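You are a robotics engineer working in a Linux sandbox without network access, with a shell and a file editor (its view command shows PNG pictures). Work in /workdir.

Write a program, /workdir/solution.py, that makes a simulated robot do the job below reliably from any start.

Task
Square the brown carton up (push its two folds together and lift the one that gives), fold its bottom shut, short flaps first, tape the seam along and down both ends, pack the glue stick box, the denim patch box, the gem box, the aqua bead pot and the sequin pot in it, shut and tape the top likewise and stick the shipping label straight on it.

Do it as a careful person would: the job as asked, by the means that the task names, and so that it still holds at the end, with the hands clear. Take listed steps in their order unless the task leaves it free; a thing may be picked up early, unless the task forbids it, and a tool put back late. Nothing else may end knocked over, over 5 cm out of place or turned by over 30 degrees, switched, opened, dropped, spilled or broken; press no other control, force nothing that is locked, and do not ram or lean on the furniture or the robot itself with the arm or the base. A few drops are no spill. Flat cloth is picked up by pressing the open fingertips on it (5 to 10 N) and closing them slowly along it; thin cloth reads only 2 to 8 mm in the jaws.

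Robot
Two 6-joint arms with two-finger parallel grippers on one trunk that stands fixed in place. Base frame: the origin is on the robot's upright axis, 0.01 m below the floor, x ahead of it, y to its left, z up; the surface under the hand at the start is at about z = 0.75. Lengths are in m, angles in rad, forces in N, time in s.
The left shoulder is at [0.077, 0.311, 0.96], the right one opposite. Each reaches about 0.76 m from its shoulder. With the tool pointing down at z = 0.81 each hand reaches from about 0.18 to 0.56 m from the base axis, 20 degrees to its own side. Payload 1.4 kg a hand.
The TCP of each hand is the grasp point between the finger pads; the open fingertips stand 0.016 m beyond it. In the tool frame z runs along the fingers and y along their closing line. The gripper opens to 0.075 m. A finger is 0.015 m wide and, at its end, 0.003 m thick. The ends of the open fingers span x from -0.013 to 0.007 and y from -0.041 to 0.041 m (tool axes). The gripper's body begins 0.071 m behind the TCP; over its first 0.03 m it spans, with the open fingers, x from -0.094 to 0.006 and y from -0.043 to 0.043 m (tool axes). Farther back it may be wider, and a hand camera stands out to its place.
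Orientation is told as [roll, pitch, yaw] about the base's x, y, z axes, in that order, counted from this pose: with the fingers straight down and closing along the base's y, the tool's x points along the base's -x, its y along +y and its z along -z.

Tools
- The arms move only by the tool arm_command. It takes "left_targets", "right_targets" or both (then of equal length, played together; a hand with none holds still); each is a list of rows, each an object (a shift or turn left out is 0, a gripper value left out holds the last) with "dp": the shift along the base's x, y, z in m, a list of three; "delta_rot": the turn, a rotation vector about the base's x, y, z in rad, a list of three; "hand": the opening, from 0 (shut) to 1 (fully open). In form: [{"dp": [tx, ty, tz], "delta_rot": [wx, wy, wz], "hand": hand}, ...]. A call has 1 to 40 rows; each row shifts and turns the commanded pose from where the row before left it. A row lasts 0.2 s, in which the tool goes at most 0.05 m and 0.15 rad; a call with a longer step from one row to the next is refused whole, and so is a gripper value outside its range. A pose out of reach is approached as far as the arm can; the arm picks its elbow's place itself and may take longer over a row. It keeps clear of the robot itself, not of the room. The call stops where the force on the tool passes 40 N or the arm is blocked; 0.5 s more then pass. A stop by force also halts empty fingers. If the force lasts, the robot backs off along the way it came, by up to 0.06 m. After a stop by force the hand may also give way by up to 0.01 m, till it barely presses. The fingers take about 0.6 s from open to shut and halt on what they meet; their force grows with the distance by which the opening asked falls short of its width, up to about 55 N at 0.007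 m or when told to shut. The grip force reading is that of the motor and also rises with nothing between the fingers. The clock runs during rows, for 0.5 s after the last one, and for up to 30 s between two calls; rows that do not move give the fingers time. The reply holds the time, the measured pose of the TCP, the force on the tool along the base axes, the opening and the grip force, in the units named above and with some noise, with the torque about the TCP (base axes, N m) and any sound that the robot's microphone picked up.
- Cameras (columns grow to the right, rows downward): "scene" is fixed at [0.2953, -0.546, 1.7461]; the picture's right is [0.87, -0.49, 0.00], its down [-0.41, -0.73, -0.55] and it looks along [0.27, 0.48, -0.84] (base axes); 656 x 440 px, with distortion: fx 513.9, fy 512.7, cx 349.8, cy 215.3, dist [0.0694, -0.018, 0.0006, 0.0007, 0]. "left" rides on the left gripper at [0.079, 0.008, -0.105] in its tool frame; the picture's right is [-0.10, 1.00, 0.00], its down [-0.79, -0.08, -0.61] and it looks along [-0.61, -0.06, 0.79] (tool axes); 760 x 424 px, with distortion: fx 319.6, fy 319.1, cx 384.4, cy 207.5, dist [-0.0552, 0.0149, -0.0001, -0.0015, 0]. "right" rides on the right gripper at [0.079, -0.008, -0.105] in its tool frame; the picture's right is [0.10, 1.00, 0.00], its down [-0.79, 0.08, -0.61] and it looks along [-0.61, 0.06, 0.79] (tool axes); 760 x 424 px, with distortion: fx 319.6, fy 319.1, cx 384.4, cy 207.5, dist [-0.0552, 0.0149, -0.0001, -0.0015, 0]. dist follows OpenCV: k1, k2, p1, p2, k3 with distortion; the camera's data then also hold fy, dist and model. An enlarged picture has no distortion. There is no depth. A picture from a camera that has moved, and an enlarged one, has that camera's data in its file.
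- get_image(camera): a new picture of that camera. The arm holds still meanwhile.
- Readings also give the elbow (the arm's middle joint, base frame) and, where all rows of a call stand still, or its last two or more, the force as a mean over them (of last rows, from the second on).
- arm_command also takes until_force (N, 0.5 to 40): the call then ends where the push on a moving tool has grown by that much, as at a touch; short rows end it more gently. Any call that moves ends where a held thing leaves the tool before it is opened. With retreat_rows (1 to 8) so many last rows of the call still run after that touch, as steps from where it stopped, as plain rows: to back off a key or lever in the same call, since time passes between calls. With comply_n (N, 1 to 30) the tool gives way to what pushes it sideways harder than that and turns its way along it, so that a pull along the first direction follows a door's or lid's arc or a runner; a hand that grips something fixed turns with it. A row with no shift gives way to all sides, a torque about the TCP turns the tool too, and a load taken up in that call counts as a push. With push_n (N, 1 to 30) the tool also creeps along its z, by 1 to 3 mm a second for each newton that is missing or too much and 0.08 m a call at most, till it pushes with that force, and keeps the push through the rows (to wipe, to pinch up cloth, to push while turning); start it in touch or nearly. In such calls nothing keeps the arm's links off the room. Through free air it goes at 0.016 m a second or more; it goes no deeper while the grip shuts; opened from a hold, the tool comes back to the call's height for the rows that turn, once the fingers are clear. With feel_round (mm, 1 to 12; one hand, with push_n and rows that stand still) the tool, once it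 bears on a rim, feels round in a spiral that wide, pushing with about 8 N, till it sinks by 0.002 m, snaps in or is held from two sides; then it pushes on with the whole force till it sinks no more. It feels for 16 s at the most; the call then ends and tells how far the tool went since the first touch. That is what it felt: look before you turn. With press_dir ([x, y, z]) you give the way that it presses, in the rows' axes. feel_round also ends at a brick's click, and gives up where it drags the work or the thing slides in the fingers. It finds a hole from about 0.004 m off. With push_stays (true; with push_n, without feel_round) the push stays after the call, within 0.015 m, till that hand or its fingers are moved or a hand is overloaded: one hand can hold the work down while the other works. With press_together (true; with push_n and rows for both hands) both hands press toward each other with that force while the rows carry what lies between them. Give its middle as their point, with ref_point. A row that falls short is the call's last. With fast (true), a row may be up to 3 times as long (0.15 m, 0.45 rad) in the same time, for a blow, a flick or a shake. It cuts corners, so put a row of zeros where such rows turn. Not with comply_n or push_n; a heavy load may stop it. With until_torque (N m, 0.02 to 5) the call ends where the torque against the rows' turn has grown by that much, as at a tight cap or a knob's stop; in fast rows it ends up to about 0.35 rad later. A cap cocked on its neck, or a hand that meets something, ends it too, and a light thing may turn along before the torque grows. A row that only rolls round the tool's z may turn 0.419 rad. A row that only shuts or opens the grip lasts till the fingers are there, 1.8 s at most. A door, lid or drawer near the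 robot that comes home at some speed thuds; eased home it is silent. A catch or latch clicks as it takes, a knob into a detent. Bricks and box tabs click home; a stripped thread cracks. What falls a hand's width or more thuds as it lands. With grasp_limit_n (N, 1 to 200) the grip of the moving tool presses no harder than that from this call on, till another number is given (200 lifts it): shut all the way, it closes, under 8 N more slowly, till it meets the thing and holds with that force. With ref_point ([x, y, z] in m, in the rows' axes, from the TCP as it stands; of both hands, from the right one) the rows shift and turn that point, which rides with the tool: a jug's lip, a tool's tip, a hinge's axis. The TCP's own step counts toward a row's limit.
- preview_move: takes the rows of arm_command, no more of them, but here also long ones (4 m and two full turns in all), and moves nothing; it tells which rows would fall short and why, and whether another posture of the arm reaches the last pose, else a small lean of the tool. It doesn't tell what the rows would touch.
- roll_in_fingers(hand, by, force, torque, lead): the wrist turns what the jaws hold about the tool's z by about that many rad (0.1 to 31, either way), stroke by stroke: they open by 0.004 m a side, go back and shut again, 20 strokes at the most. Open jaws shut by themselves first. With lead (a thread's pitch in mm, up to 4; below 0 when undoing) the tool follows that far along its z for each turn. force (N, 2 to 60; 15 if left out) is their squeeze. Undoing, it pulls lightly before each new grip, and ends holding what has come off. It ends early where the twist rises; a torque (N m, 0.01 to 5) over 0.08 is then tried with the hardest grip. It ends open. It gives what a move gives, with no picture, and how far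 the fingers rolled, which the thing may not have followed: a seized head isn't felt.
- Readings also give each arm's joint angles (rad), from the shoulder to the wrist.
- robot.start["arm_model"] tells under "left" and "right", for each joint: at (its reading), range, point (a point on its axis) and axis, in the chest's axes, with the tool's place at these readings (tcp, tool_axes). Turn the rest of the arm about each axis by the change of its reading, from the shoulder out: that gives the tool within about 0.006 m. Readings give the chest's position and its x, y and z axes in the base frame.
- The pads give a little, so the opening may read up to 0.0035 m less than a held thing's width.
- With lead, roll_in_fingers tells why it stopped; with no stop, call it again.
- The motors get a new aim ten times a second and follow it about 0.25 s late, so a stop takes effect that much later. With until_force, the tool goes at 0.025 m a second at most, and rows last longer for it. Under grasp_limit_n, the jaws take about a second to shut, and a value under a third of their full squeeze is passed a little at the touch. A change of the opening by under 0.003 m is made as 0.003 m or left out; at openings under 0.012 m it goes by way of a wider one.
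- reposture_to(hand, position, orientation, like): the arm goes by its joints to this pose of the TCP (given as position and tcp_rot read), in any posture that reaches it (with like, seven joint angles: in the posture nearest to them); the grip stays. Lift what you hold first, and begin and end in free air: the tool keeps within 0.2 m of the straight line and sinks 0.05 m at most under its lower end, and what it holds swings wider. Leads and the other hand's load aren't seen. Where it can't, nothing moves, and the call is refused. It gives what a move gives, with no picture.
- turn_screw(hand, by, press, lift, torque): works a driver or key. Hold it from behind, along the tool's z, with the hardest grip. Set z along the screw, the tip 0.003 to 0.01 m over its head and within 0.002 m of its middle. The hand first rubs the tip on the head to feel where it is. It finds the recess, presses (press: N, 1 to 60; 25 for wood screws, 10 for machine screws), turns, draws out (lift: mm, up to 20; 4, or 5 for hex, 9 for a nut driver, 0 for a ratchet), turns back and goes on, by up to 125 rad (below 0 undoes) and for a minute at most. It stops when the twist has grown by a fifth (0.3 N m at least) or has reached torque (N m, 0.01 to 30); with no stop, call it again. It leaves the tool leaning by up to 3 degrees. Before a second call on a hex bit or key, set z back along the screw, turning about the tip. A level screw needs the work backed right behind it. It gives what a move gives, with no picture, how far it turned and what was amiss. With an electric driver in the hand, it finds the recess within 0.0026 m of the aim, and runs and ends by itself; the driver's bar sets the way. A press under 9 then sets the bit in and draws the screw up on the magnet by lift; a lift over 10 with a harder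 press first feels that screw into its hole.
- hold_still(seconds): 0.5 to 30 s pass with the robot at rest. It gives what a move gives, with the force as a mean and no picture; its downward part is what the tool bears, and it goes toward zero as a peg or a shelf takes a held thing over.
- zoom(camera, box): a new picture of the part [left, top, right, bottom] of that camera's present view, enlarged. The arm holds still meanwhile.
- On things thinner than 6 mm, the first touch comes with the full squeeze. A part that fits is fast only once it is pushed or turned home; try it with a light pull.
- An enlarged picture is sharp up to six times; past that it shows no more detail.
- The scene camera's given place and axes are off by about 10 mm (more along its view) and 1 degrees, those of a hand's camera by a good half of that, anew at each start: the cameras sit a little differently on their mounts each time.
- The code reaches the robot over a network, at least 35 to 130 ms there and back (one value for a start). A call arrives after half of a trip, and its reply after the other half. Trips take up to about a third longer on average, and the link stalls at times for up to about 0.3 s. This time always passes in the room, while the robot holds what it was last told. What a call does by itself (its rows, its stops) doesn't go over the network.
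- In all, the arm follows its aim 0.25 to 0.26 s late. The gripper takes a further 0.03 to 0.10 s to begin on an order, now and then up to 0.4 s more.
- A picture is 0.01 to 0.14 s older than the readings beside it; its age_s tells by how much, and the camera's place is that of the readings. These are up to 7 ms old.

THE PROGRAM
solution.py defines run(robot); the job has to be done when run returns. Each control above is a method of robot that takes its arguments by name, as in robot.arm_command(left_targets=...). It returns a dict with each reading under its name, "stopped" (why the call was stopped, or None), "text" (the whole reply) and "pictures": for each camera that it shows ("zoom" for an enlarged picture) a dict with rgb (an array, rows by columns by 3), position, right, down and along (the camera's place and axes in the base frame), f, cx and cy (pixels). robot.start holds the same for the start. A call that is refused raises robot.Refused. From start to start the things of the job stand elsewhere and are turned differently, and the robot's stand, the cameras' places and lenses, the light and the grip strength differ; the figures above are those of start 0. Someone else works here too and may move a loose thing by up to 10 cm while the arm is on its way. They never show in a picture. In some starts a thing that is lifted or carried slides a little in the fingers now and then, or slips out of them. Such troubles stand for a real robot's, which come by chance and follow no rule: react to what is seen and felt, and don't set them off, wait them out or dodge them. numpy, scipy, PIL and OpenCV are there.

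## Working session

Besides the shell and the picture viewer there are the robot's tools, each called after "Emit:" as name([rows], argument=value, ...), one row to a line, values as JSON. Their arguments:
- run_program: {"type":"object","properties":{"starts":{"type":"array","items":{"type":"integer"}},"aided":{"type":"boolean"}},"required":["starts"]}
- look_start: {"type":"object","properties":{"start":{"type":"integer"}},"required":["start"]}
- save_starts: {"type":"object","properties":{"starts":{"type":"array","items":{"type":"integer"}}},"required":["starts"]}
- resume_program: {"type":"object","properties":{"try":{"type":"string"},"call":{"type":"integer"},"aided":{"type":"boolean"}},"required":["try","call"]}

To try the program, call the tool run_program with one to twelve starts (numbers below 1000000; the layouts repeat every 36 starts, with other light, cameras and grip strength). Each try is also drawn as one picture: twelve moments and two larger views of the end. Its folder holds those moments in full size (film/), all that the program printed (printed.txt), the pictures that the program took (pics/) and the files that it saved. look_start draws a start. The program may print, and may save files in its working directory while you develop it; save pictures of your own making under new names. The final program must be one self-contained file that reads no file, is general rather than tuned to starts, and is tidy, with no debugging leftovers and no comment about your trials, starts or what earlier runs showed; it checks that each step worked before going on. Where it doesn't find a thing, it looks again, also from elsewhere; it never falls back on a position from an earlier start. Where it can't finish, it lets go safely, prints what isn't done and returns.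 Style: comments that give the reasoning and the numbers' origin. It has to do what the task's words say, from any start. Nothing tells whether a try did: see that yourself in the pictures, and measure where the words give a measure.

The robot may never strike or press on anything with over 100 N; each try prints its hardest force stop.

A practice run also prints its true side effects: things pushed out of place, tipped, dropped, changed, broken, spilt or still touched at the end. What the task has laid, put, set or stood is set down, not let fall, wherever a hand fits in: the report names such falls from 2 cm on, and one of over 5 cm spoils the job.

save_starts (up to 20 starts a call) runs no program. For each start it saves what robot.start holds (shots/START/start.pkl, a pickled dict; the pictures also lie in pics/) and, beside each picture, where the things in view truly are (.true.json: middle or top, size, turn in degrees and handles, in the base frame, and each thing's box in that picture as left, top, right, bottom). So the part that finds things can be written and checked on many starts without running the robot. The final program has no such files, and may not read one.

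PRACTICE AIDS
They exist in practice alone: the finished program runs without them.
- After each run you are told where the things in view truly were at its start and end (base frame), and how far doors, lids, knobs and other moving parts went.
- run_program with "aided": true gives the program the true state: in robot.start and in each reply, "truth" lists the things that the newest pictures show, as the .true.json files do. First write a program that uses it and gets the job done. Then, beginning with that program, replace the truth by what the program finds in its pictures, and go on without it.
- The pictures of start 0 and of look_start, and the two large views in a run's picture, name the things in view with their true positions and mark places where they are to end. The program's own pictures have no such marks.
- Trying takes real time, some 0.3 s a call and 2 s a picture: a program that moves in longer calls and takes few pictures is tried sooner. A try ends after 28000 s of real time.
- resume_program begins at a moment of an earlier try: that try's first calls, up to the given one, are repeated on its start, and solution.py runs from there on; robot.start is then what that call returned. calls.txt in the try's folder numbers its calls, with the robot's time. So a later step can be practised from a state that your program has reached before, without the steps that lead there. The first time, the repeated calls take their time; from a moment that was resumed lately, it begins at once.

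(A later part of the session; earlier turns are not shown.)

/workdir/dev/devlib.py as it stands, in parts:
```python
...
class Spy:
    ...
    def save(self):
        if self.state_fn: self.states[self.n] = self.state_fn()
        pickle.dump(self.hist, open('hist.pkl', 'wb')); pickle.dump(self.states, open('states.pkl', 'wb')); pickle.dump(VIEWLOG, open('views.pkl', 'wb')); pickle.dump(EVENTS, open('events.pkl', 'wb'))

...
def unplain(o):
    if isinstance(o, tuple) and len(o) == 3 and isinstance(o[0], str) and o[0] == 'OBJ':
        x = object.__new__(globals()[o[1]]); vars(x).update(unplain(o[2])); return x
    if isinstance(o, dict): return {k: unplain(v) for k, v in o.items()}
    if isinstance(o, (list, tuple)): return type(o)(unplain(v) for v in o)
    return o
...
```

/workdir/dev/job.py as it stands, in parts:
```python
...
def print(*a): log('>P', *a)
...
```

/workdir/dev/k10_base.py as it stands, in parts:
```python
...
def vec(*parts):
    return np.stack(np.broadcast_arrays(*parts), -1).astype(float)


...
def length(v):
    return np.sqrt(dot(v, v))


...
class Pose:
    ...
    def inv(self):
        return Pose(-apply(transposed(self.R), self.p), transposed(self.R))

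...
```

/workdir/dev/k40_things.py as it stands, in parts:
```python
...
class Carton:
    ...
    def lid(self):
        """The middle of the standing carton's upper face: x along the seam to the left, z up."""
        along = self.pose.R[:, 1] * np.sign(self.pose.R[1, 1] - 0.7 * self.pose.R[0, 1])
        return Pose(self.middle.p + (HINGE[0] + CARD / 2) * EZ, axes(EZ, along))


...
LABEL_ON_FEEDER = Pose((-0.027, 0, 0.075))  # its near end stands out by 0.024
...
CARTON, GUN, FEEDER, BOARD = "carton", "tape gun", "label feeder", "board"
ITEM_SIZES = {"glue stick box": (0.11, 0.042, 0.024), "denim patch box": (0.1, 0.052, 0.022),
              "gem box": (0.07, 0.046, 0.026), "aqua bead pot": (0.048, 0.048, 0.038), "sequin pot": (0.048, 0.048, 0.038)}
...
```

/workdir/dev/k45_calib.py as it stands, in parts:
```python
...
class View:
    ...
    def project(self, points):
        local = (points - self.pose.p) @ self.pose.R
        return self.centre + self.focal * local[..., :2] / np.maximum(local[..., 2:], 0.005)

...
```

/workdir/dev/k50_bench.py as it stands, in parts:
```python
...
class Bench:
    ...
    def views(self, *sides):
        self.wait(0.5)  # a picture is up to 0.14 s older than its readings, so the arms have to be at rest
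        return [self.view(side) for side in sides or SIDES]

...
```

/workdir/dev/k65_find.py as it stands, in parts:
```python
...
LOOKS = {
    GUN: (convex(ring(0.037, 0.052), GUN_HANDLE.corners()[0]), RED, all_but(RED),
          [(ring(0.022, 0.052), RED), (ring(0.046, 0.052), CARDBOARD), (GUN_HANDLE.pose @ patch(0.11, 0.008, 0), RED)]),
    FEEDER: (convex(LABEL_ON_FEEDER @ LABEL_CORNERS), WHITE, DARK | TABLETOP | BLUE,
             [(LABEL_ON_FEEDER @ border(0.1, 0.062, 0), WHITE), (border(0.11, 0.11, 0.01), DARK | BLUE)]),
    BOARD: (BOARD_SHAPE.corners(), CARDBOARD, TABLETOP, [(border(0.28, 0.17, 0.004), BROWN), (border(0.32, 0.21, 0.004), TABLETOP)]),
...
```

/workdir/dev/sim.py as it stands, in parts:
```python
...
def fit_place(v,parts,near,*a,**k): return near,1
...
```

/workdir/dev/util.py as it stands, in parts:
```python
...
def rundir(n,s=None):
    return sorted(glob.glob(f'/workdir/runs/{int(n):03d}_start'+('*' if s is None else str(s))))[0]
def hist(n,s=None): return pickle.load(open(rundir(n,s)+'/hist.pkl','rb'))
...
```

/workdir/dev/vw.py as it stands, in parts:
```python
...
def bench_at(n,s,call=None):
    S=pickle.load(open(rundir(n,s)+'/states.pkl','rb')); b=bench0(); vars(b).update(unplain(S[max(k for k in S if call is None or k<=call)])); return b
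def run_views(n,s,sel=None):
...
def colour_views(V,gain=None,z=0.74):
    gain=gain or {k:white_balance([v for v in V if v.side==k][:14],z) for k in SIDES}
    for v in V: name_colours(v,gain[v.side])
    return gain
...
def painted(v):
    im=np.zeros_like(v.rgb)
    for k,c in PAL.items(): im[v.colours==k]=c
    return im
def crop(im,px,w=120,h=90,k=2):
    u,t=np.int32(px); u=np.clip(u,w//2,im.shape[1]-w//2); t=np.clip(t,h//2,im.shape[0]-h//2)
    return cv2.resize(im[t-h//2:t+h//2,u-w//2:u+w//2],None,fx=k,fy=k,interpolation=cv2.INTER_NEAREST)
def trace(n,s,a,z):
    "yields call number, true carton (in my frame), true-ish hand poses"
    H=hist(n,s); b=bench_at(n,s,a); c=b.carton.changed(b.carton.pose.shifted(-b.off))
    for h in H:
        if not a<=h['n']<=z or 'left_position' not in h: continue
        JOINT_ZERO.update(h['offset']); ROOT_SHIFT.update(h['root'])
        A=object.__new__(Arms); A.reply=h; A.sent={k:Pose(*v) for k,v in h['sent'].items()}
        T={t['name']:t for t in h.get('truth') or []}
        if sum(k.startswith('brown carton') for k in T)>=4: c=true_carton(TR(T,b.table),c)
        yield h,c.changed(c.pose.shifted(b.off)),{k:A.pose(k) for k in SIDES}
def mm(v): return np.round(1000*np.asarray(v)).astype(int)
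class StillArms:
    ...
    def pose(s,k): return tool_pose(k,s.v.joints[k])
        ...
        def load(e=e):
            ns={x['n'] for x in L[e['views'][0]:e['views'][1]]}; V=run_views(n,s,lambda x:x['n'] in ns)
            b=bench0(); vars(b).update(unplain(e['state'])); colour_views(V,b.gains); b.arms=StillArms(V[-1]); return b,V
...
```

View /workdir/dev/m.png

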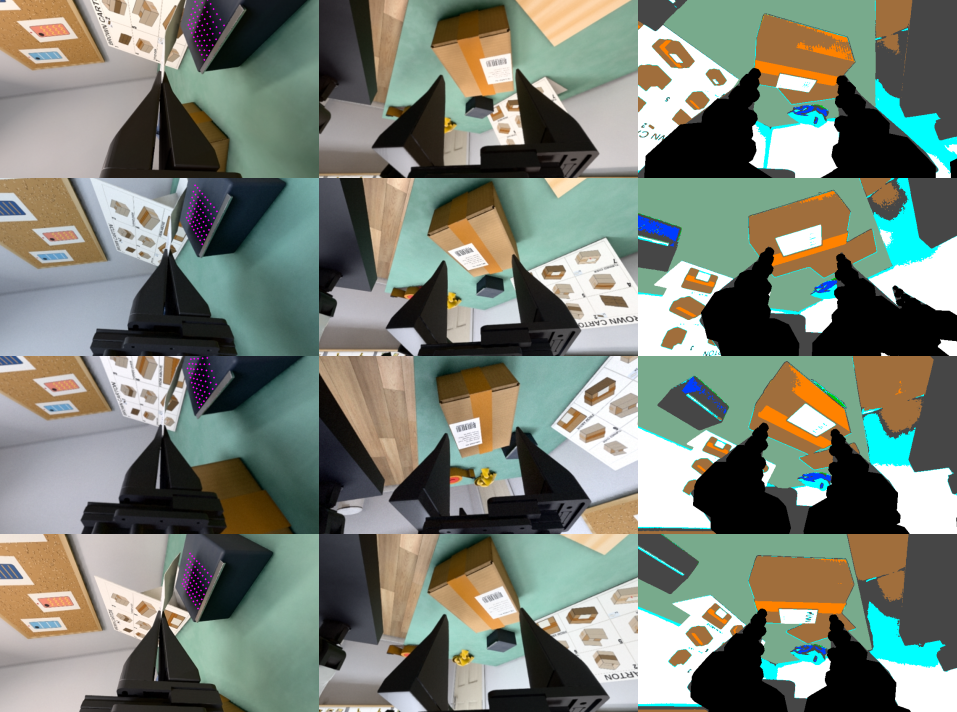

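```bash
cd /workdir && cat > /tmp/t4.py <<'E'
exec(open('/workdir/dev/vw.py').read())
ims=[]
for s,a in ((7,968),(7,992),(3,945),(19,885),(28,868)):
    L=pickle.load(open(rundir(66,s)+'/views.pkl','rb')); b=bench_at(66,s,a+1)
    lab=(b.places[FEEDER]@LABEL_ON_FEEDER).p
    ns=[x['n'] for x in L if x['n']>a and x['side']=='right' and length(unplain(x['pose']).p-lab)<0.3][:3]
    V=run_views(66,s,lambda x:x['n'] in ns); colour_views(V,b.gains)
    place,q=fit_place(V,LOOKS[FEEDER][0],b.places[FEEDER],*LOOKS[FEEDER][1:3],height=0.004)
    t=np.array(V[0].e['truth']['shipping label']['centre'])+b.off
    print(s,ns,round(q,2),mm(lab-t),mm((place@LABEL_ON_FEEDER).p-t))
D=pickle.load(open('/tmp/inside.pkl','rb'))
for s,n,d,c,z in D:
    v=object.__new__(View); vars(v).update(unplain(d)); c=unplain(c); px=v.project(vec(*c.lid.p[:2],z+0.03))
    ims.append(np.vstack([crop(i,px,240,200,1) for i in (v.rgb,painted(v))])); print(s,n,np.round(c.lid.inv()@v.pose.p,2))
save(np.vstack([np.hstack(ims[:4]),np.hstack(ims[4:])]))
E
python3 /tmp/t4.py
```

```text
7 [972, 975, 978] 0.17 [-35  64   0] [ 0 46 -2]
7 [996, 999, 1002] 0.91 [ 1 -1  0] [ 2  0 -3]
3 [948, 951, 965] 0.58 [-5  2 -1] [ 1 -2 -6]
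19 [887, 917, 920] 0.92 [-7  0  0] [ 0 -1 -4]
28 [871, 874, 877] 0.92 [-3 -1  0] [ 0 -2 -1]
66 0 [-0.03 -0.02  0.26]
66 3 [-0.02  0.02  0.26]
66 7 [-0.    0.03  0.26]
66 19 [-0.03 -0.01  0.26]
66 28 [-0.03 -0.01  0.26]
65 12 [-0.03 -0.01  0.26]
65 16 [-0.03 -0.01  0.26]
65 31 [-0.03  0.01  0.26]
```

View /workdir/dev/m.png

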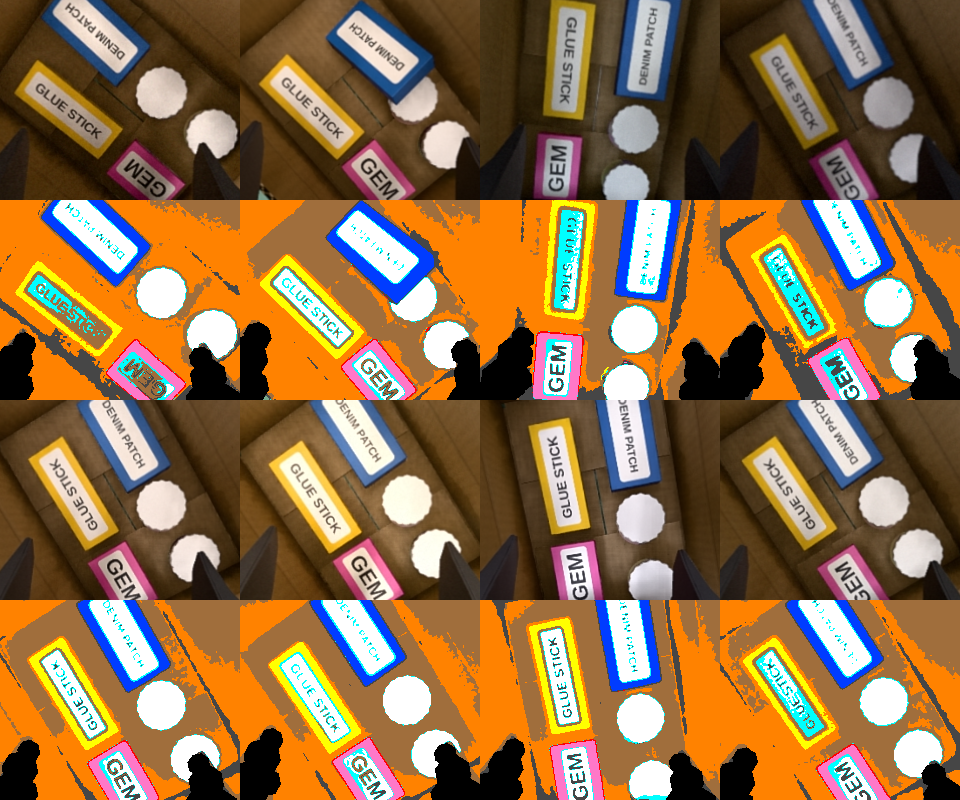

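```bash
cd /workdir && ls runs/066_start22; grep -l "left the tool\|leaves the tool\|no longer in\|has left" runs/*/log.txt | tr '\n' ' '; echo; grep -h -o "!!.*\(left\|slip\).*" runs/06[0-6]*/log.txt | grep -v "out of reach" | cut -c1-150 | sort | uniq -c | sort -rn | head
```

```text
calls.txt
events.pkl
film
film.png
hist.pkl
log.txt
pics
printed.txt
solution.py
states.pkl
views.pkl
runs/061_start2/log.txt runs/065_start0/log.txt runs/065_start7/log.txt runs/066_start22/log.txt runs/066_start28/log.txt 
      8 !! the left forearm leant on something, up to 4 N
      6 !! stopped in row 5 (left hand): the force on the tool passed its limit at 40 N (the readings are from after the stop); the commanded pose is now the 
      5 !! stopped in row 6 (left hand): the force on the tool passed its limit at 40 N (the readings are from after the stop); the commanded pose is now the 
      5 !! stopped in row 4 (left hand): the force on the tool passed its limit at 40 N (the readings are from after the stop); the commanded pose is now the 
      3 !! stopped in row 3 (left hand): the force on the tool passed its limit at 40 N (the readings are from after the stop); the commanded pose is now the 
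      2 !! stopped in row 5 (left hand): the force on the tool passed its limit at 43 N (the readings are from after the stop); the commanded pose is now the 
      2 !! stopped in row 5 (left hand): the force on the tool passed its limit at 42 N (the readings are from after the stop); the commanded pose is now the 
      2 !! heard: thud / stopped in row 9 (left hand): the held thing left the tool; the commanded pose is now the measured one
      1 !! the left forearm leant on something, up to 6 N / heard: snap
      1 !! the left forearm leant on something, up to 10 N
```

```bash
cd /workdir && grep -H "held thing left" runs/*/log.txt | cut -c1-230; cat > /tmp/t5.py <<'E'
exec(open('/workdir/dev/vw.py').read())
for r,s in ((61,2),(65,0),(65,7),(66,22),(66,28)):
    H=hist(r,s)
    for i,h in enumerate(H):
        if 'held thing left' in (h.get('text') or ''):
            print(r,s,h['n'],[(g['n'],g['left_gripper_width'],g['left_position']) for g in H[i-2:i+1] if 'left_position' in g])
            T={}
            for g in H[i:i+16]:
                for t in g.get('truth') or []: T[t['name']]=t
            B={}
            for g in H[:i]:
                for t in g.get('truth') or []: B[t['name']]=t
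            for k in ITEM_SIZES:
                if k in T and length(np.subtract(T[k]['centre'],B[k]['centre']))>0.005: print('    ',k,B[k]['centre'],'->',{a:b for a,b in T[k].items() if a in('centre','tilt','yaw')})
E
python3 /tmp/t5.py
```

```text
runs/061_start2/log.txt:#184 arm_ t=418.9 | R[0.265 0.037 0.945] e[-72 122 -38] r[ 65 -20 -70] F[2 2 1] w0.0 C[0.481, -0.02, 0.743] y-66 t0 W=94.4  !! stopped in row 13 (right hand): the held thing left the tool; the commanded pos
runs/065_start0/log.txt:#621 arm_ t=1242.6 | L[0.629 0.263 0.808] e[ -5   1 -25] r[0 2 0] F[ 0 -1  0] w22.4  !! stopped in row 5 (left hand): the held thing left the tool; the commanded pose is now the measured one
runs/065_start7/log.txt:#765 arm_ t=1528.1 | L[ 0.203 -0.099  0.9  ] e[-3  0 -2] r[ 2  0 -3] F[0 1 0] w2.7 | R[ 0.458 -0.279  0.9  ] e[-1  1 -3] r[1 1 0] F[0 0 0] w0.0 C[0.347, -0.009, 0.789] y10 t90 fb=90 lb=90 lt=-21 rt=-34 W=89
runs/066_start22/log.txt:#613 arm_ t=1211.9 | L[0.477 0.251 0.938] e[ 12 287 -13] r[4 7 2] F[0 0 1] w17.5  !! heard: thud / stopped in row 9 (left hand): the held thing left the tool; the commanded pose is now the measured one
runs/066_start28/log.txt:#550 arm_ t=1083.7 | L[0.487 0.178 0.968] e[ 19 208   5] r[-2  2 19] F[-2  0  0] w27.7 C[0.352, -0.048, 0.8] y131 t90 bb=90 fb=90 lt=-25 rb=90 rt=-25 W=92.0  !! heard: thud / stopped in row 9 (left hand): 
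61 2 184 [(182, 0.0749, [0.2607, 0.4733, 1.0256]), (183, 0.0749, [0.2607, 0.4733, 1.0256]), (184, 0.0749, [0.261, 0.4733, 1.0253])]
65 0 621 [(619, 0.0533, [0.6414, 0.2562, 0.7876]), (620, 0.0533, [0.6414, 0.2562, 0.7876]), (621, 0.0224, [0.6262, 0.2643, 0.823])]
65 7 765 [(763, 0.0749, [0.2098, -0.0572, 1.0073]), (764, 0.0293, [0.1845, -0.1086, 0.9157]), (765, 0.0027, [0.1982, -0.1187, 0.9228])]
     glue stick box [0.28, -0.196, 0.756] -> {'centre': [0.352, -0.136, 0.756], 'yaw': 14.0, 'tilt': 3}
     denim patch box [0.292, -0.117, 0.755] -> {'centre': [0.292, -0.059, 0.755], 'yaw': -165.0, 'tilt': 0}
     gem box [0.387, -0.239, 0.757] -> {'centre': [0.451, -0.118, 0.757], 'yaw': -169.0, 'tilt': 0}
     aqua bead pot [0.433, -0.185, 0.763] -> {'centre': [0.455, -0.068, 0.763], 'yaw': -51.0, 'tilt': 0}
     sequin pot [0.37, -0.149, 0.762] -> {'centre': [0.374, -0.054, 0.762], 'yaw': -173.0, 'tilt': 5}
66 22 613 [(611, 0.0458, [0.3412, 0.4016, 0.7687]), (612, 0.0458, [0.3376, 0.399, 0.8121]), (613, 0.0175, [0.4805, 0.2347, 0.945])]
     aqua bead pot [0.338, 0.394, 0.806] -> {'centre': [0.503, 0.194, 0.756], 'yaw': 179.0, 'tilt': 180}
66 28 550 [(548, 0.0455, [0.3771, 0.3318, 0.7702]), (549, 0.0455, [0.3736, 0.3308, 0.8134]), (550, 0.0277, [0.4811, 0.1656, 0.961])]
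     aqua bead pot [0.369, 0.334, 0.818] -> {'centre': [0.5, 0.227, 0.775], 'yaw': -60.0, 'tilt': 0}
```

```bash
cd /workdir && cat dev/k70_carton.py
```

```text
# ----------------------------------------------------------------------------
# Squaring the carton up, carrying it and turning it over
# ----------------------------------------------------------------------------
# The right fingertip's way round the right wall's lower crease: corner angle (degrees), radius and distance outside
# the wall; the squeeze between the two folds (N); and the share of the left hand's leaning away and following that is done.
UNFOLDING = np.array([(2, 0.17, 0.01, 3, 0), (2, 0.17, 0.01, 20, 0), (6, 0.17, 0.01, 21, 0), (14, 0.169, 0.012, 20, 0),
                      (30, 0.165, 0.012, 9, 0), (48, 0.163, 0.011, 4, 0), (60, 0.161, 0.01, 2, 0), (75, 0.158, 0.008, 2, 0.35),
                      (92, 0.155, 0.006, 1, 0.75), (110, 0.155, 0.006, 1, 1), (124, 0.155, 0.006, 1, 1), (135, 0.155, 0.006, 1, 1)])
SET_TIME = 50  # s; a crease keeps 0.6 of the angle that it was bent to, and two thirds if it is held there so long
SQUARE_ENOUGH = 68 * DEG  # the short flaps do the rest as they go in between the long ones
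PINCH_FORCE, SLIDE_FORCE = 12.0, 8.0
FLAP_OPENING, FLAP_GRIP = 0.04, 25.0


def plan_unfolding(bench, follow):
    """The left tip follows by that much, to get room for leaning away from the left wall as it comes over."""
    carton = bench.carton.changed(bench.carton.pose @ Pose(0.009 * EY))  # the right tip first pushes it up to the left one
    rows = UNFOLDING[UNFOLDING[:, 0] * DEG > carton.corner - 8 * DEG]
    angle, radius, outside, squeeze, done = np.vstack([rows[:1], rows[:1], rows]).T
    angle, done = angle * DEG, done - done[0]
    apart, above = np.zeros((2, len(angle)))
    apart[:2], above[0], squeeze[:2] = 0.022, 0.05, 0
    fold = carton.pose @ Pose(vec(0, LONG / 2 - follow * done, -CARD))
    right = vec(0, -LONG - apart, CARD + above) + apply(rot(-EX, angle), vec(0, -radius, -outside))
    along, across = fold.R[0].T[:2]
    # The right fingers lean over their fold and the left ones away from theirs, so that it is the right fold that rises.
    cost = tilt(ATTITUDES) ** 2 + 3 * dot(ATTITUDES[..., 1], along) ** 2
    to_go = 62 * DEG - np.arctan2(-ATTITUDES[..., 2] @ across, -ATTITUDES[:, 2, 2])
    # Rubber tips jam on the table, so the left one climbs its wall a little before it goes anywhere.
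    climb = 0.018 * (angle > 55 * DEG)
    left = Pose(fold @ vec(0, 0.004 - climb / np.tan(angle), above + climb), rot(-along, to_go[:, None] * done / done[-1]) @ ATTITUDES[:, None])
    options = {LEFT: (left @ Pose(-TIP), cost + excess(overhang(ATTITUDES, -across), -0.17, 0.05)),
               RIGHT: (Pose(fold @ right, ATTITUDES[:, None]) @ Pose(-TIP), cost + ((overhang(ATTITUDES, across) - 0.15) / 0.05) ** 2)}
    # Beyond 115 degrees the left wall may lean on the left hand: that takes about 1 N.
    states = [carton.changed(carton.pose @ Pose(-follow * share * EY), min(a, 115 * DEG)) for a, share in zip(angle, done)]
    pushes = {LEFT: -np.outer(squeeze, across) - np.outer((2 + squeeze / 5) * (squeeze > 2), EZ), RIGHT: np.outer(squeeze, across)}
    score, plan = bench.weigh(options, dict.fromkeys(SIDES, 0), [state.boxes() for state in states], (CARTON, BOARD), pushes=pushes)
    return score + (follow / 0.1) ** 2, (plan, pushes, states[-1].sheared(np.pi / 2))


def square_up(bench):
    """Push the two folds together, lift the right one, and take it well past square, since the creases spring back."""
    arms = bench.arms
    if bench.carton.corner > SQUARE_ENOUGH:
        return

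    def plans(bench=bench):
        return [plan_unfolding(bench, follow) for follow in (0, 0.04, 0.08)]

    def rate(bench):
        return min(score for score, _ in plans(bench))

    if rate(bench) > 3:
        bring_carton(bench, None, rate, lambda x, y, yaw: ((x - 0.44) / 0.06) ** 2 + ((y + 0.08) / 0.1) ** 2 + ((yaw - 10) / 20) ** 2)
    plan, pushes, squared = approach(bench, CARTON, "square the carton up", plans, 0)
    flat, across, squeeze = bench.carton, bench.carton.pose.R[:, 1], length(pushes[RIGHT])
    for side, rise in bench.touch_table({side: plan[side][1] for side in (SIDES if flat.is_flat else [LEFT])}).items():
        plan[side] = plan[side].shifted(rise)
    arms.move(step_of(plan, 1), speed=0.04)
    arms.settle(RIGHT, tries=2)
    for k, force in list(enumerate(squeeze))[2:]:
        if force > squeeze[k - 1] > 0:
            arms.press(step_of(pushes, k), rows=6)
        else:
            arms.move(step_of(plan, k), speed=0.06, push=step_of(pushes, k))
        if force < 2.5:
            arms.settle(LEFT, tolerance=0.004, tries=2)
        behind = [(arms.pose(side).p - arms.aim[side].p) @ across for side in SIDES]
        require(behind[0] - behind[1] < 0.032, "neither fold gives")
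    bench.carton = squared
    bench.wait(SET_TIME)
    arms.move({RIGHT: [*plan[RIGHT][-2:-4:-1], plan[RIGHT][-4].shifted(-0.07 * across)]}, speed=0.08, push=dict.fromkeys(SIDES, ZERO))
    arms.move({LEFT: plan[LEFT][-1].shifted(0.025 * across + 0.04 * EZ)}, speed=0.08)
    find_carton(bench, squared.sheared(50 * DEG), flat)
    require(bench.carton.corner > SQUARE_ENOUGH, "the carton does not stay square")


def upright(x, y, yaw, end):
    """The pose of the carton's middle when it stands with `end` up. At yaw 0 a long wall faces the robot."""
    return Pose(vec(x, y, 0), rot(EZ, yaw) @ rot(EY, np.pi / 2 if end == BOTTOM else -np.pi / 2))


def crowding(bench, points, gap):
    """The cost of the carton, given by points all over it, having less than `gap` to the other things."""
    return excess((bench.clutter + bench.things(bench.places)).distance(points).min(-1), gap, -gap / 2)


def footing(bench, middle):
    """The cost of the carton's middle being near the table's front edge."""
    return excess((bench.edge.inv() @ middle)[..., 0], 0.1, -0.035)


def flap_grips(width):
    """Ways to take a flap in the jaws, in the flap's frame, and their costs."""
    across, slant, face = grid(np.linspace(-1, 1, 5), np.arange(-60, 61, 10) * DEG, (-1, 1))
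    grips = Pose(vec(FLAP - 0.022, across * (width / 2 - 0.038), 0), rot(EZ, slant) @ axes(-EX, face[:, None] * EY))
    return grips, 0.5 * slant**2 + 0.2 * across**2


def plan_carries(bench, goal, cost, end):
    """Scored plans for taking the carton to `goal` by an open flap at `end`, just clear of the table."""
    carton = bench.carton
    # Level fingers would bring the forearm onto the robot's body, so they take a lying carton a little from above.
    pitch = 12 * DEG * np.cross(carton.pose.R[:, 0] * (1 if end == TOP else -1), EZ)
    states = ([carton] * 2 + [carton.put(carton.middle.turned(pitch).toward(goal, share), bench.table + 0.016) for share in np.linspace(0, 1, 5)]
              + [carton.put(goal, bench.table)] * 2)
    way, boxes = stacked([state.pose for state in states]), [state.boxes() for state in states]
    points = (way @ carton.pose.inv())[:, None] @ boxes[0].balls()[:, :3]
    cost = cost + crowding(bench, points[3:], 0.014).max() + crowding(bench, points[-1], 0.025) + footing(bench, goal.p)
    grips, costs = flap_grips(vec(LONG, SHORT, LONG, SHORT)[:, None])
    is_open = np.broadcast_to(carton.flaps[end, :, None] < 25 * DEG, grips.shape)
    grips = (carton.pose.inv() @ carton.flap_frames()[end, :, None] @ grips[None].shifted(vec((0.05, 0), 0, 0)[:, None, None]))[:, is_open]
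    strokes = way @ grips[np.r_[0, [1] * (len(way) - 2), 0], np.arange(grips.shape[1])[:, None]]
    strokes = strokes.turned(np.outer(np.arange(len(way)) < 2, pitch), strokes.p[:, 1:2])
    # The pads hold little twist, so the weight must not have a long lever about their closing line.
    lever = np.abs(dot(np.cross(stacked([state.middle for state in states]).p - strokes.p, EZ), strokes.R[..., 1])).max(1)
    plans = [bench.weigh({side: (strokes, cost + np.resize(costs, len(strokes)) + excess(lever, 0.03, 0.025))}, {side: FLAP_OPENING}, boxes, (), True) for side in SIDES]
    return [(score, (plan, states[-1])) for score, plan in plans]


def grip_flaps(bench, plan):
    """Slip the jaws over the flaps' edges and shut them. The card reads 3 mm."""
    bench.arms.settle(*plan, tolerance=0.004, tries=2)
    bench.arms.move(step_of(plan, 1), speed=0.06)
    bench.arms.jaws(dict.fromkeys(plan, 0), grasp_limit_n=FLAP_GRIP)
    require(all(0.0015 < bench.arms.opening(side) < 0.007 for side in plan), "the jaws missed the flap")


def carry_by_flap(bench, goals, end):
    """Set the carton's middle at the best of the `goals` (poses with their costs)."""
    arms = bench.arms
    plan, carried = approach(bench, CARTON, "carry the carton", lambda: sum((plan_carries(bench, *goal, end) for goal in goals), []), FLAP_OPENING)
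    (side, stroke), = plan.items()
    grip_flaps(bench, plan)
    before, bench.carton = bench.carton, carried
    arms.move({side: stroke[2:-1]}, speed=0.1)
    arms.jaws({side: FLAP_OPENING})
    arms.move({side: arms.aim[side] @ stroke[-2].inv() @ stroke[-1]}, speed=0.1)
    find_carton(bench, before)


def plan_slide(bench, goal, cost, axis):
    """`axis` points from the right fingertip to the left one, in the carton's axes."""
    carton, flat = bench.carton, bench.carton.is_flat
    shares, shape = vec(0, 0, 0, 0.33, 0.67, 1, 1), carton.boxes().at(carton.middle.inv())
    way = carton.middle.toward(carton.put(goal, bench.table).middle, shares)
    # Its corners swing out as it turns, so it may have to swerve.
    swerves = vec(*grid(*[np.linspace(-0.045, 0.045, 7)] * 2), 0)[:, None] * (shares % 1 > 0)[:, None]
    costs = crowding(bench, way.shifted(swerves)[:, 3:6, None] @ shape.balls(0.03)[:, :3], 0.014).max(1) + 10 * length(swerves[:, 3])
    way, cost = way.shifted(swerves[costs.argmin()]), cost + costs.min() + footing(bench, goal.p)
    states = [carton.put(middle, bench.table) for middle in way]
    # Low on a lying carton, which would shear otherwise.
    height = carton.middle.p[2] if carton.up is not None else bench.table + (0.004 if flat else 0.02)
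    left, options = unit(way.R @ axis * (1, 1, 0)), {}
    line = vec(*way.p.T[:2], height)[:, None] + left[:, None] * np.arange(-0.25, 0.25, 0.001)[:, None]
    within = np.flatnonzero(carton.boxes().distance(line[0] + 0.002 * EZ) < 0.003)
    off, rise = 0.016 * vec(1, 1, 0, 0, 0, 0, 1)[:, None], np.outer((1, 0, 0, 0, 0, 0, 1), 0.046 * EZ)
    for side, out, edge in zip(SIDES, (left, -left), (within[-1] - 1, within[0] + 1)):
        # Fingers that lean away would wedge a flat carton up, and those that lean far over would ride onto it. On a wall they lean away.
        leaning = overhang(ATTITUDES[:, None], -out[:, None])
        unfit = excess(leaning.min(1), 0.1, -0.15) + excess(leaning.max(1), 0.3, 0.2) if flat else excess(leaning.min(1), -0.4, -0.15)
        options[side] = Pose(line[:, edge] + off * out + rise, ATTITUDES[:, None]) @ Pose(-TIP), cost / 2 + tilt(ATTITUDES) ** 2 + unfit
    pushes = {side: MIRROR[side] * SLIDE_FORCE * left * (off == 0) for side in SIDES}
    score, plan = bench.weigh(options, dict.fromkeys(SIDES, 0), [state.boxes() for state in states], (CARTON, BOARD), pushes=pushes)
    return score, (plan, pushes, states[-1])


def slide_carton(bench, goals):
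    """Slide the carton to the best of the `goals`, between two fingertips on its ends or, while it is flat, on its flaps' edges."""
    arms, flat = bench.arms, bench.carton.is_flat
    pinches = [EY * np.sign(bench.carton.pose.R[:, 1] @ (-0.5, 1, 0))] + [EX, -EX] * int(flat)
    plan, pushes, slid = approach(bench, CARTON, "slide the carton", lambda: [plan_slide(bench, *goal, axis) for goal in goals for axis in pinches], 0)
    if flat:
        plan = {side: plan[side].shifted(rise) for side, rise in bench.touch_table(step_of(plan, 1)).items()}
    else:
        arms.settle(*SIDES, tolerance=0.003, tries=2)
    before, bench.carton = bench.carton, slid
    for k in range(1, len(plan[LEFT]) - 1):
        arms.move(step_of(plan, k), speed=0.04, push=step_of(pushes, k))
        if k != 2:
            arms.settle(*SIDES, tolerance=0.003, tries=2)
    arms.press(dict.fromkeys(SIDES, ZERO))
    arms.move({side: [plan[side][-1].shifted(-0.04 * EZ), plan[side][-1]] for side in SIDES}, speed=0.05)
    find_carton(bench, before)


def choose_site(bench, posture, rate, wish):
    """The best place for the carton, its score and how cramped it is. `rate` scores the work there, and sites near `wish` are tried first."""
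    x, y, yaw = grid(np.arange(0.34, 0.55, 0.02), np.arange(-0.24, 0.15, 0.02), np.arange(-27, 64, 5) * DEG)
    sites = planar(x, y, 0, yaw)
    cramped = crowding(bench, sites[:, None] @ bench.carton.put(posture, bench.table).boxes().balls(0.03)[:, :3], 0.035)
    costs, best = wish(x, y, yaw / DEG) + cramped + footing(bench, sites.p), (HOPELESS, None)
    for _ in range(25):
        k = costs.argmin()
        if costs[k] + 2 > best[0]:
            break
        score = rate(bench.supposing(carton=bench.carton.put(sites[k] @ posture, bench.table)))
        best = min(best, (costs[k] + score, sites[k] @ posture, score, cramped[k]), key=lambda scored: scored[0])
        costs += min(score, 4) * np.exp(-(length(vec(x - x[k], y - y[k], 0.25 * (yaw - yaw[k]))) / 0.03) ** 2)
    require(best[1] is not None, "there is no room for the carton")
    return best[1:]


def wish_to_stay(bench):
    (x0, y0, _), yaw0 = bench.carton.middle.p, bench.carton.lid.yaw / DEG - 90
    return lambda x, y, yaw: ((x - x0) / 0.08) ** 2 + ((y - y0) / 0.08) ** 2 + ((yaw - yaw0) / 30) ** 2


def rate_standing_up(bench, end):
    goals = [upright(*bench.carton.middle.p[:2], yaw, end) for yaw in np.arange(0, 360, 30) * DEG]
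    return min(score for goal in goals for score, _ in plan_carries(bench, goal, 0, end))


def bring_carton(bench, end, rate, wish):
    """Get the carton to where the work ahead can be done: carried by a flap with `end` up, or if that is None, slid as it is."""
    if end is not None and bench.carton.flaps[end].min() > 25 * DEG:
        end = None
    if end not in (None, bench.carton.up) and rate_standing_up(bench, end) > 3:
        bring_carton(bench, None, lambda there: rate_standing_up(there, end), lambda x, y, yaw: ((x - 0.46) / 0.06) ** 2 + ((y + 0.04) / 0.1) ** 2 + ((yaw - 21) / 20) ** 2)
    middle = bench.carton.middle
    posture = Pose(R=rot(EZ, np.arctan(middle.R[0, 1] / middle.R[1, 1])) @ middle.R) if end is None else upright(0, 0, 0, end)
    site, score, cramped = choose_site(bench, posture, rate, wish)
    # What the wrist can't do in one go is done by way of another pose, the less readily the more often.
    for detour in (1.5, 3, 6, 12, None):
        if end in (None, bench.carton.up) and rate(bench) + footing(bench, bench.carton.middle.p) < score + footing(bench, site.p) + (detour or 12) ** 0.7:
            return
        require(detour, "the carton can't be brought to where the hands reach it")
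        if end is None:
            slide_carton(bench, [(site, 0), (bench.carton.middle.toward(site, 0.5), detour + cramped)])
        else:
            carry_by_flap(bench, [(site.turned(turn * EZ).shifted(shift), 0.3 * abs(wrap(turn, np.pi)) + (detour + cramped) * (abs(wrap(turn, np.pi)) + length(shift) > 0.01))
                                  for turn in np.arange(0, 360, 30) * DEG for shift in (ZERO, 0.05 * EX, -0.05 * EY)], end)


def plan_roll(bench, wall, shift, turn):
    """Scored plan for rolling the upturned carton onto a long `wall`, to end shifted and turned about the vertical."""
    carton, start = bench.carton, bench.carton.middle
    way_round = 1 if wall == BACK_WALL else -1
    shape, axis = carton.boxes().at(start.inv()), start.R[:, 1] * way_round
    edge, hinge = vec(HINGE[0] + FLAP, 0, way_round * (SHORT / 2 + CARD)), vec(-0.022, 0, -way_round * 0.06)
    end = carton.put(start.turned(axis * np.pi / 2).turned(turn * EZ).shifted(shift), bench.table).middle
    # Held there, it hangs tipped by some 30 degrees. Once it is well past the dead point of 43, its edge slides back.
    early = end.shifted(-0.055 * end.R[:, 0])
    landing = early.turned(np.outer(vec(-60, -40, -19) * DEG, rot(EZ, turn) @ axis), early @ edge)
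    hanging = start.turned(30 * DEG * axis, start @ hinge)
    hanging = hanging.shifted((bench.table + 0.025 - (hanging @ edge)[2]) * EZ)
    way = stacked([start, start, hanging, landing[0].shifted(0.025 * EZ), *landing, end, end])
    cost = (crowding(bench, way[2:, None] @ shape.balls()[:, :3], 0.025).max() + footing(bench, early @ edge + 0.05 * EX)
            + footing(bench, end.p) + turn**2)
    gaps = np.r_[0.035, np.zeros(len(way) - 2), 0.035]
    turned = rot(EZ, turn * (np.arange(len(way)) > 2) * vec(0, 0.5, 1)[:, None, None]) @ ATTITUDES[:, None]
    turned = turned.reshape(-1, len(way), 3, 3)
    options, inward = {}, {}
    for side, short in carton.left_to_right(SHORT_WALLS).items():
        out = 1 if short == LEFT_WALL else -1
        inward[side] = -out * way.R[..., 1]
        tips = Pose(way @ (hinge + out * vec(0, LONG / 2 + CARD + gaps, 0)), turned)
        options[side] = tips @ Pose(-TIP), cost / 2 + 3 * (1 - dot(turned[..., 2], inward[side]).min(-1))
    pushes = {side: PINCH_FORCE * inward[side] * (gaps == 0)[:, None] for side in SIDES}
    score, plan = bench.weigh(options, dict.fromkeys(SIDES, 0), [shape.at(pose) for pose in way], pushes=pushes)
    lying = carton.put(end, bench.table)
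    if score < HOPELESS:  # from there it has to be stood up by a flap
        score += min(rate_standing_up(bench.supposing(carton=lying), TOP), 3)
    return score, (plan, pushes, lying)


def roll_over(bench):
    """Two shut fingertips on the short walls make a hinge, by which the carton is rolled over its lower edge."""
    arms = bench.arms
    if bench.carton.up != BOTTOM:
        return

    def plans():
        middle, yaw = bench.carton.middle.p, bench.carton.lid.yaw - np.pi / 2
        far = max(LONG_WALLS, key=lambda wall: bench.carton.walls().p[wall, 0])
        return [plan_roll(bench, far, vec(x - middle[0], y, 0), to * DEG - yaw) for x, y, to in zip(*grid((0.45, 0.5), (-0.03, 0.02), (0, 25)))]

    plan, pushes, lying = approach(bench, CARTON, "turn the carton over", plans, 0)
    arms.settle(*SIDES, tolerance=0.004, tries=2)
    arms.move(step_of(plan, 1), speed=0.04)
    before, bench.carton = bench.carton, lying
    for k in range(1, len(plan[LEFT]) - 1):
        arms.move(step_of(plan, k), speed=0.05, push=step_of(pushes, k))
    arms.press(dict.fromkeys(SIDES, ZERO))
    arms.move(step_of(plan, -1), speed=0.06)
    find_carton(bench, before)
    require(bench.carton.up != BOTTOM, "the carton fell back")
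```

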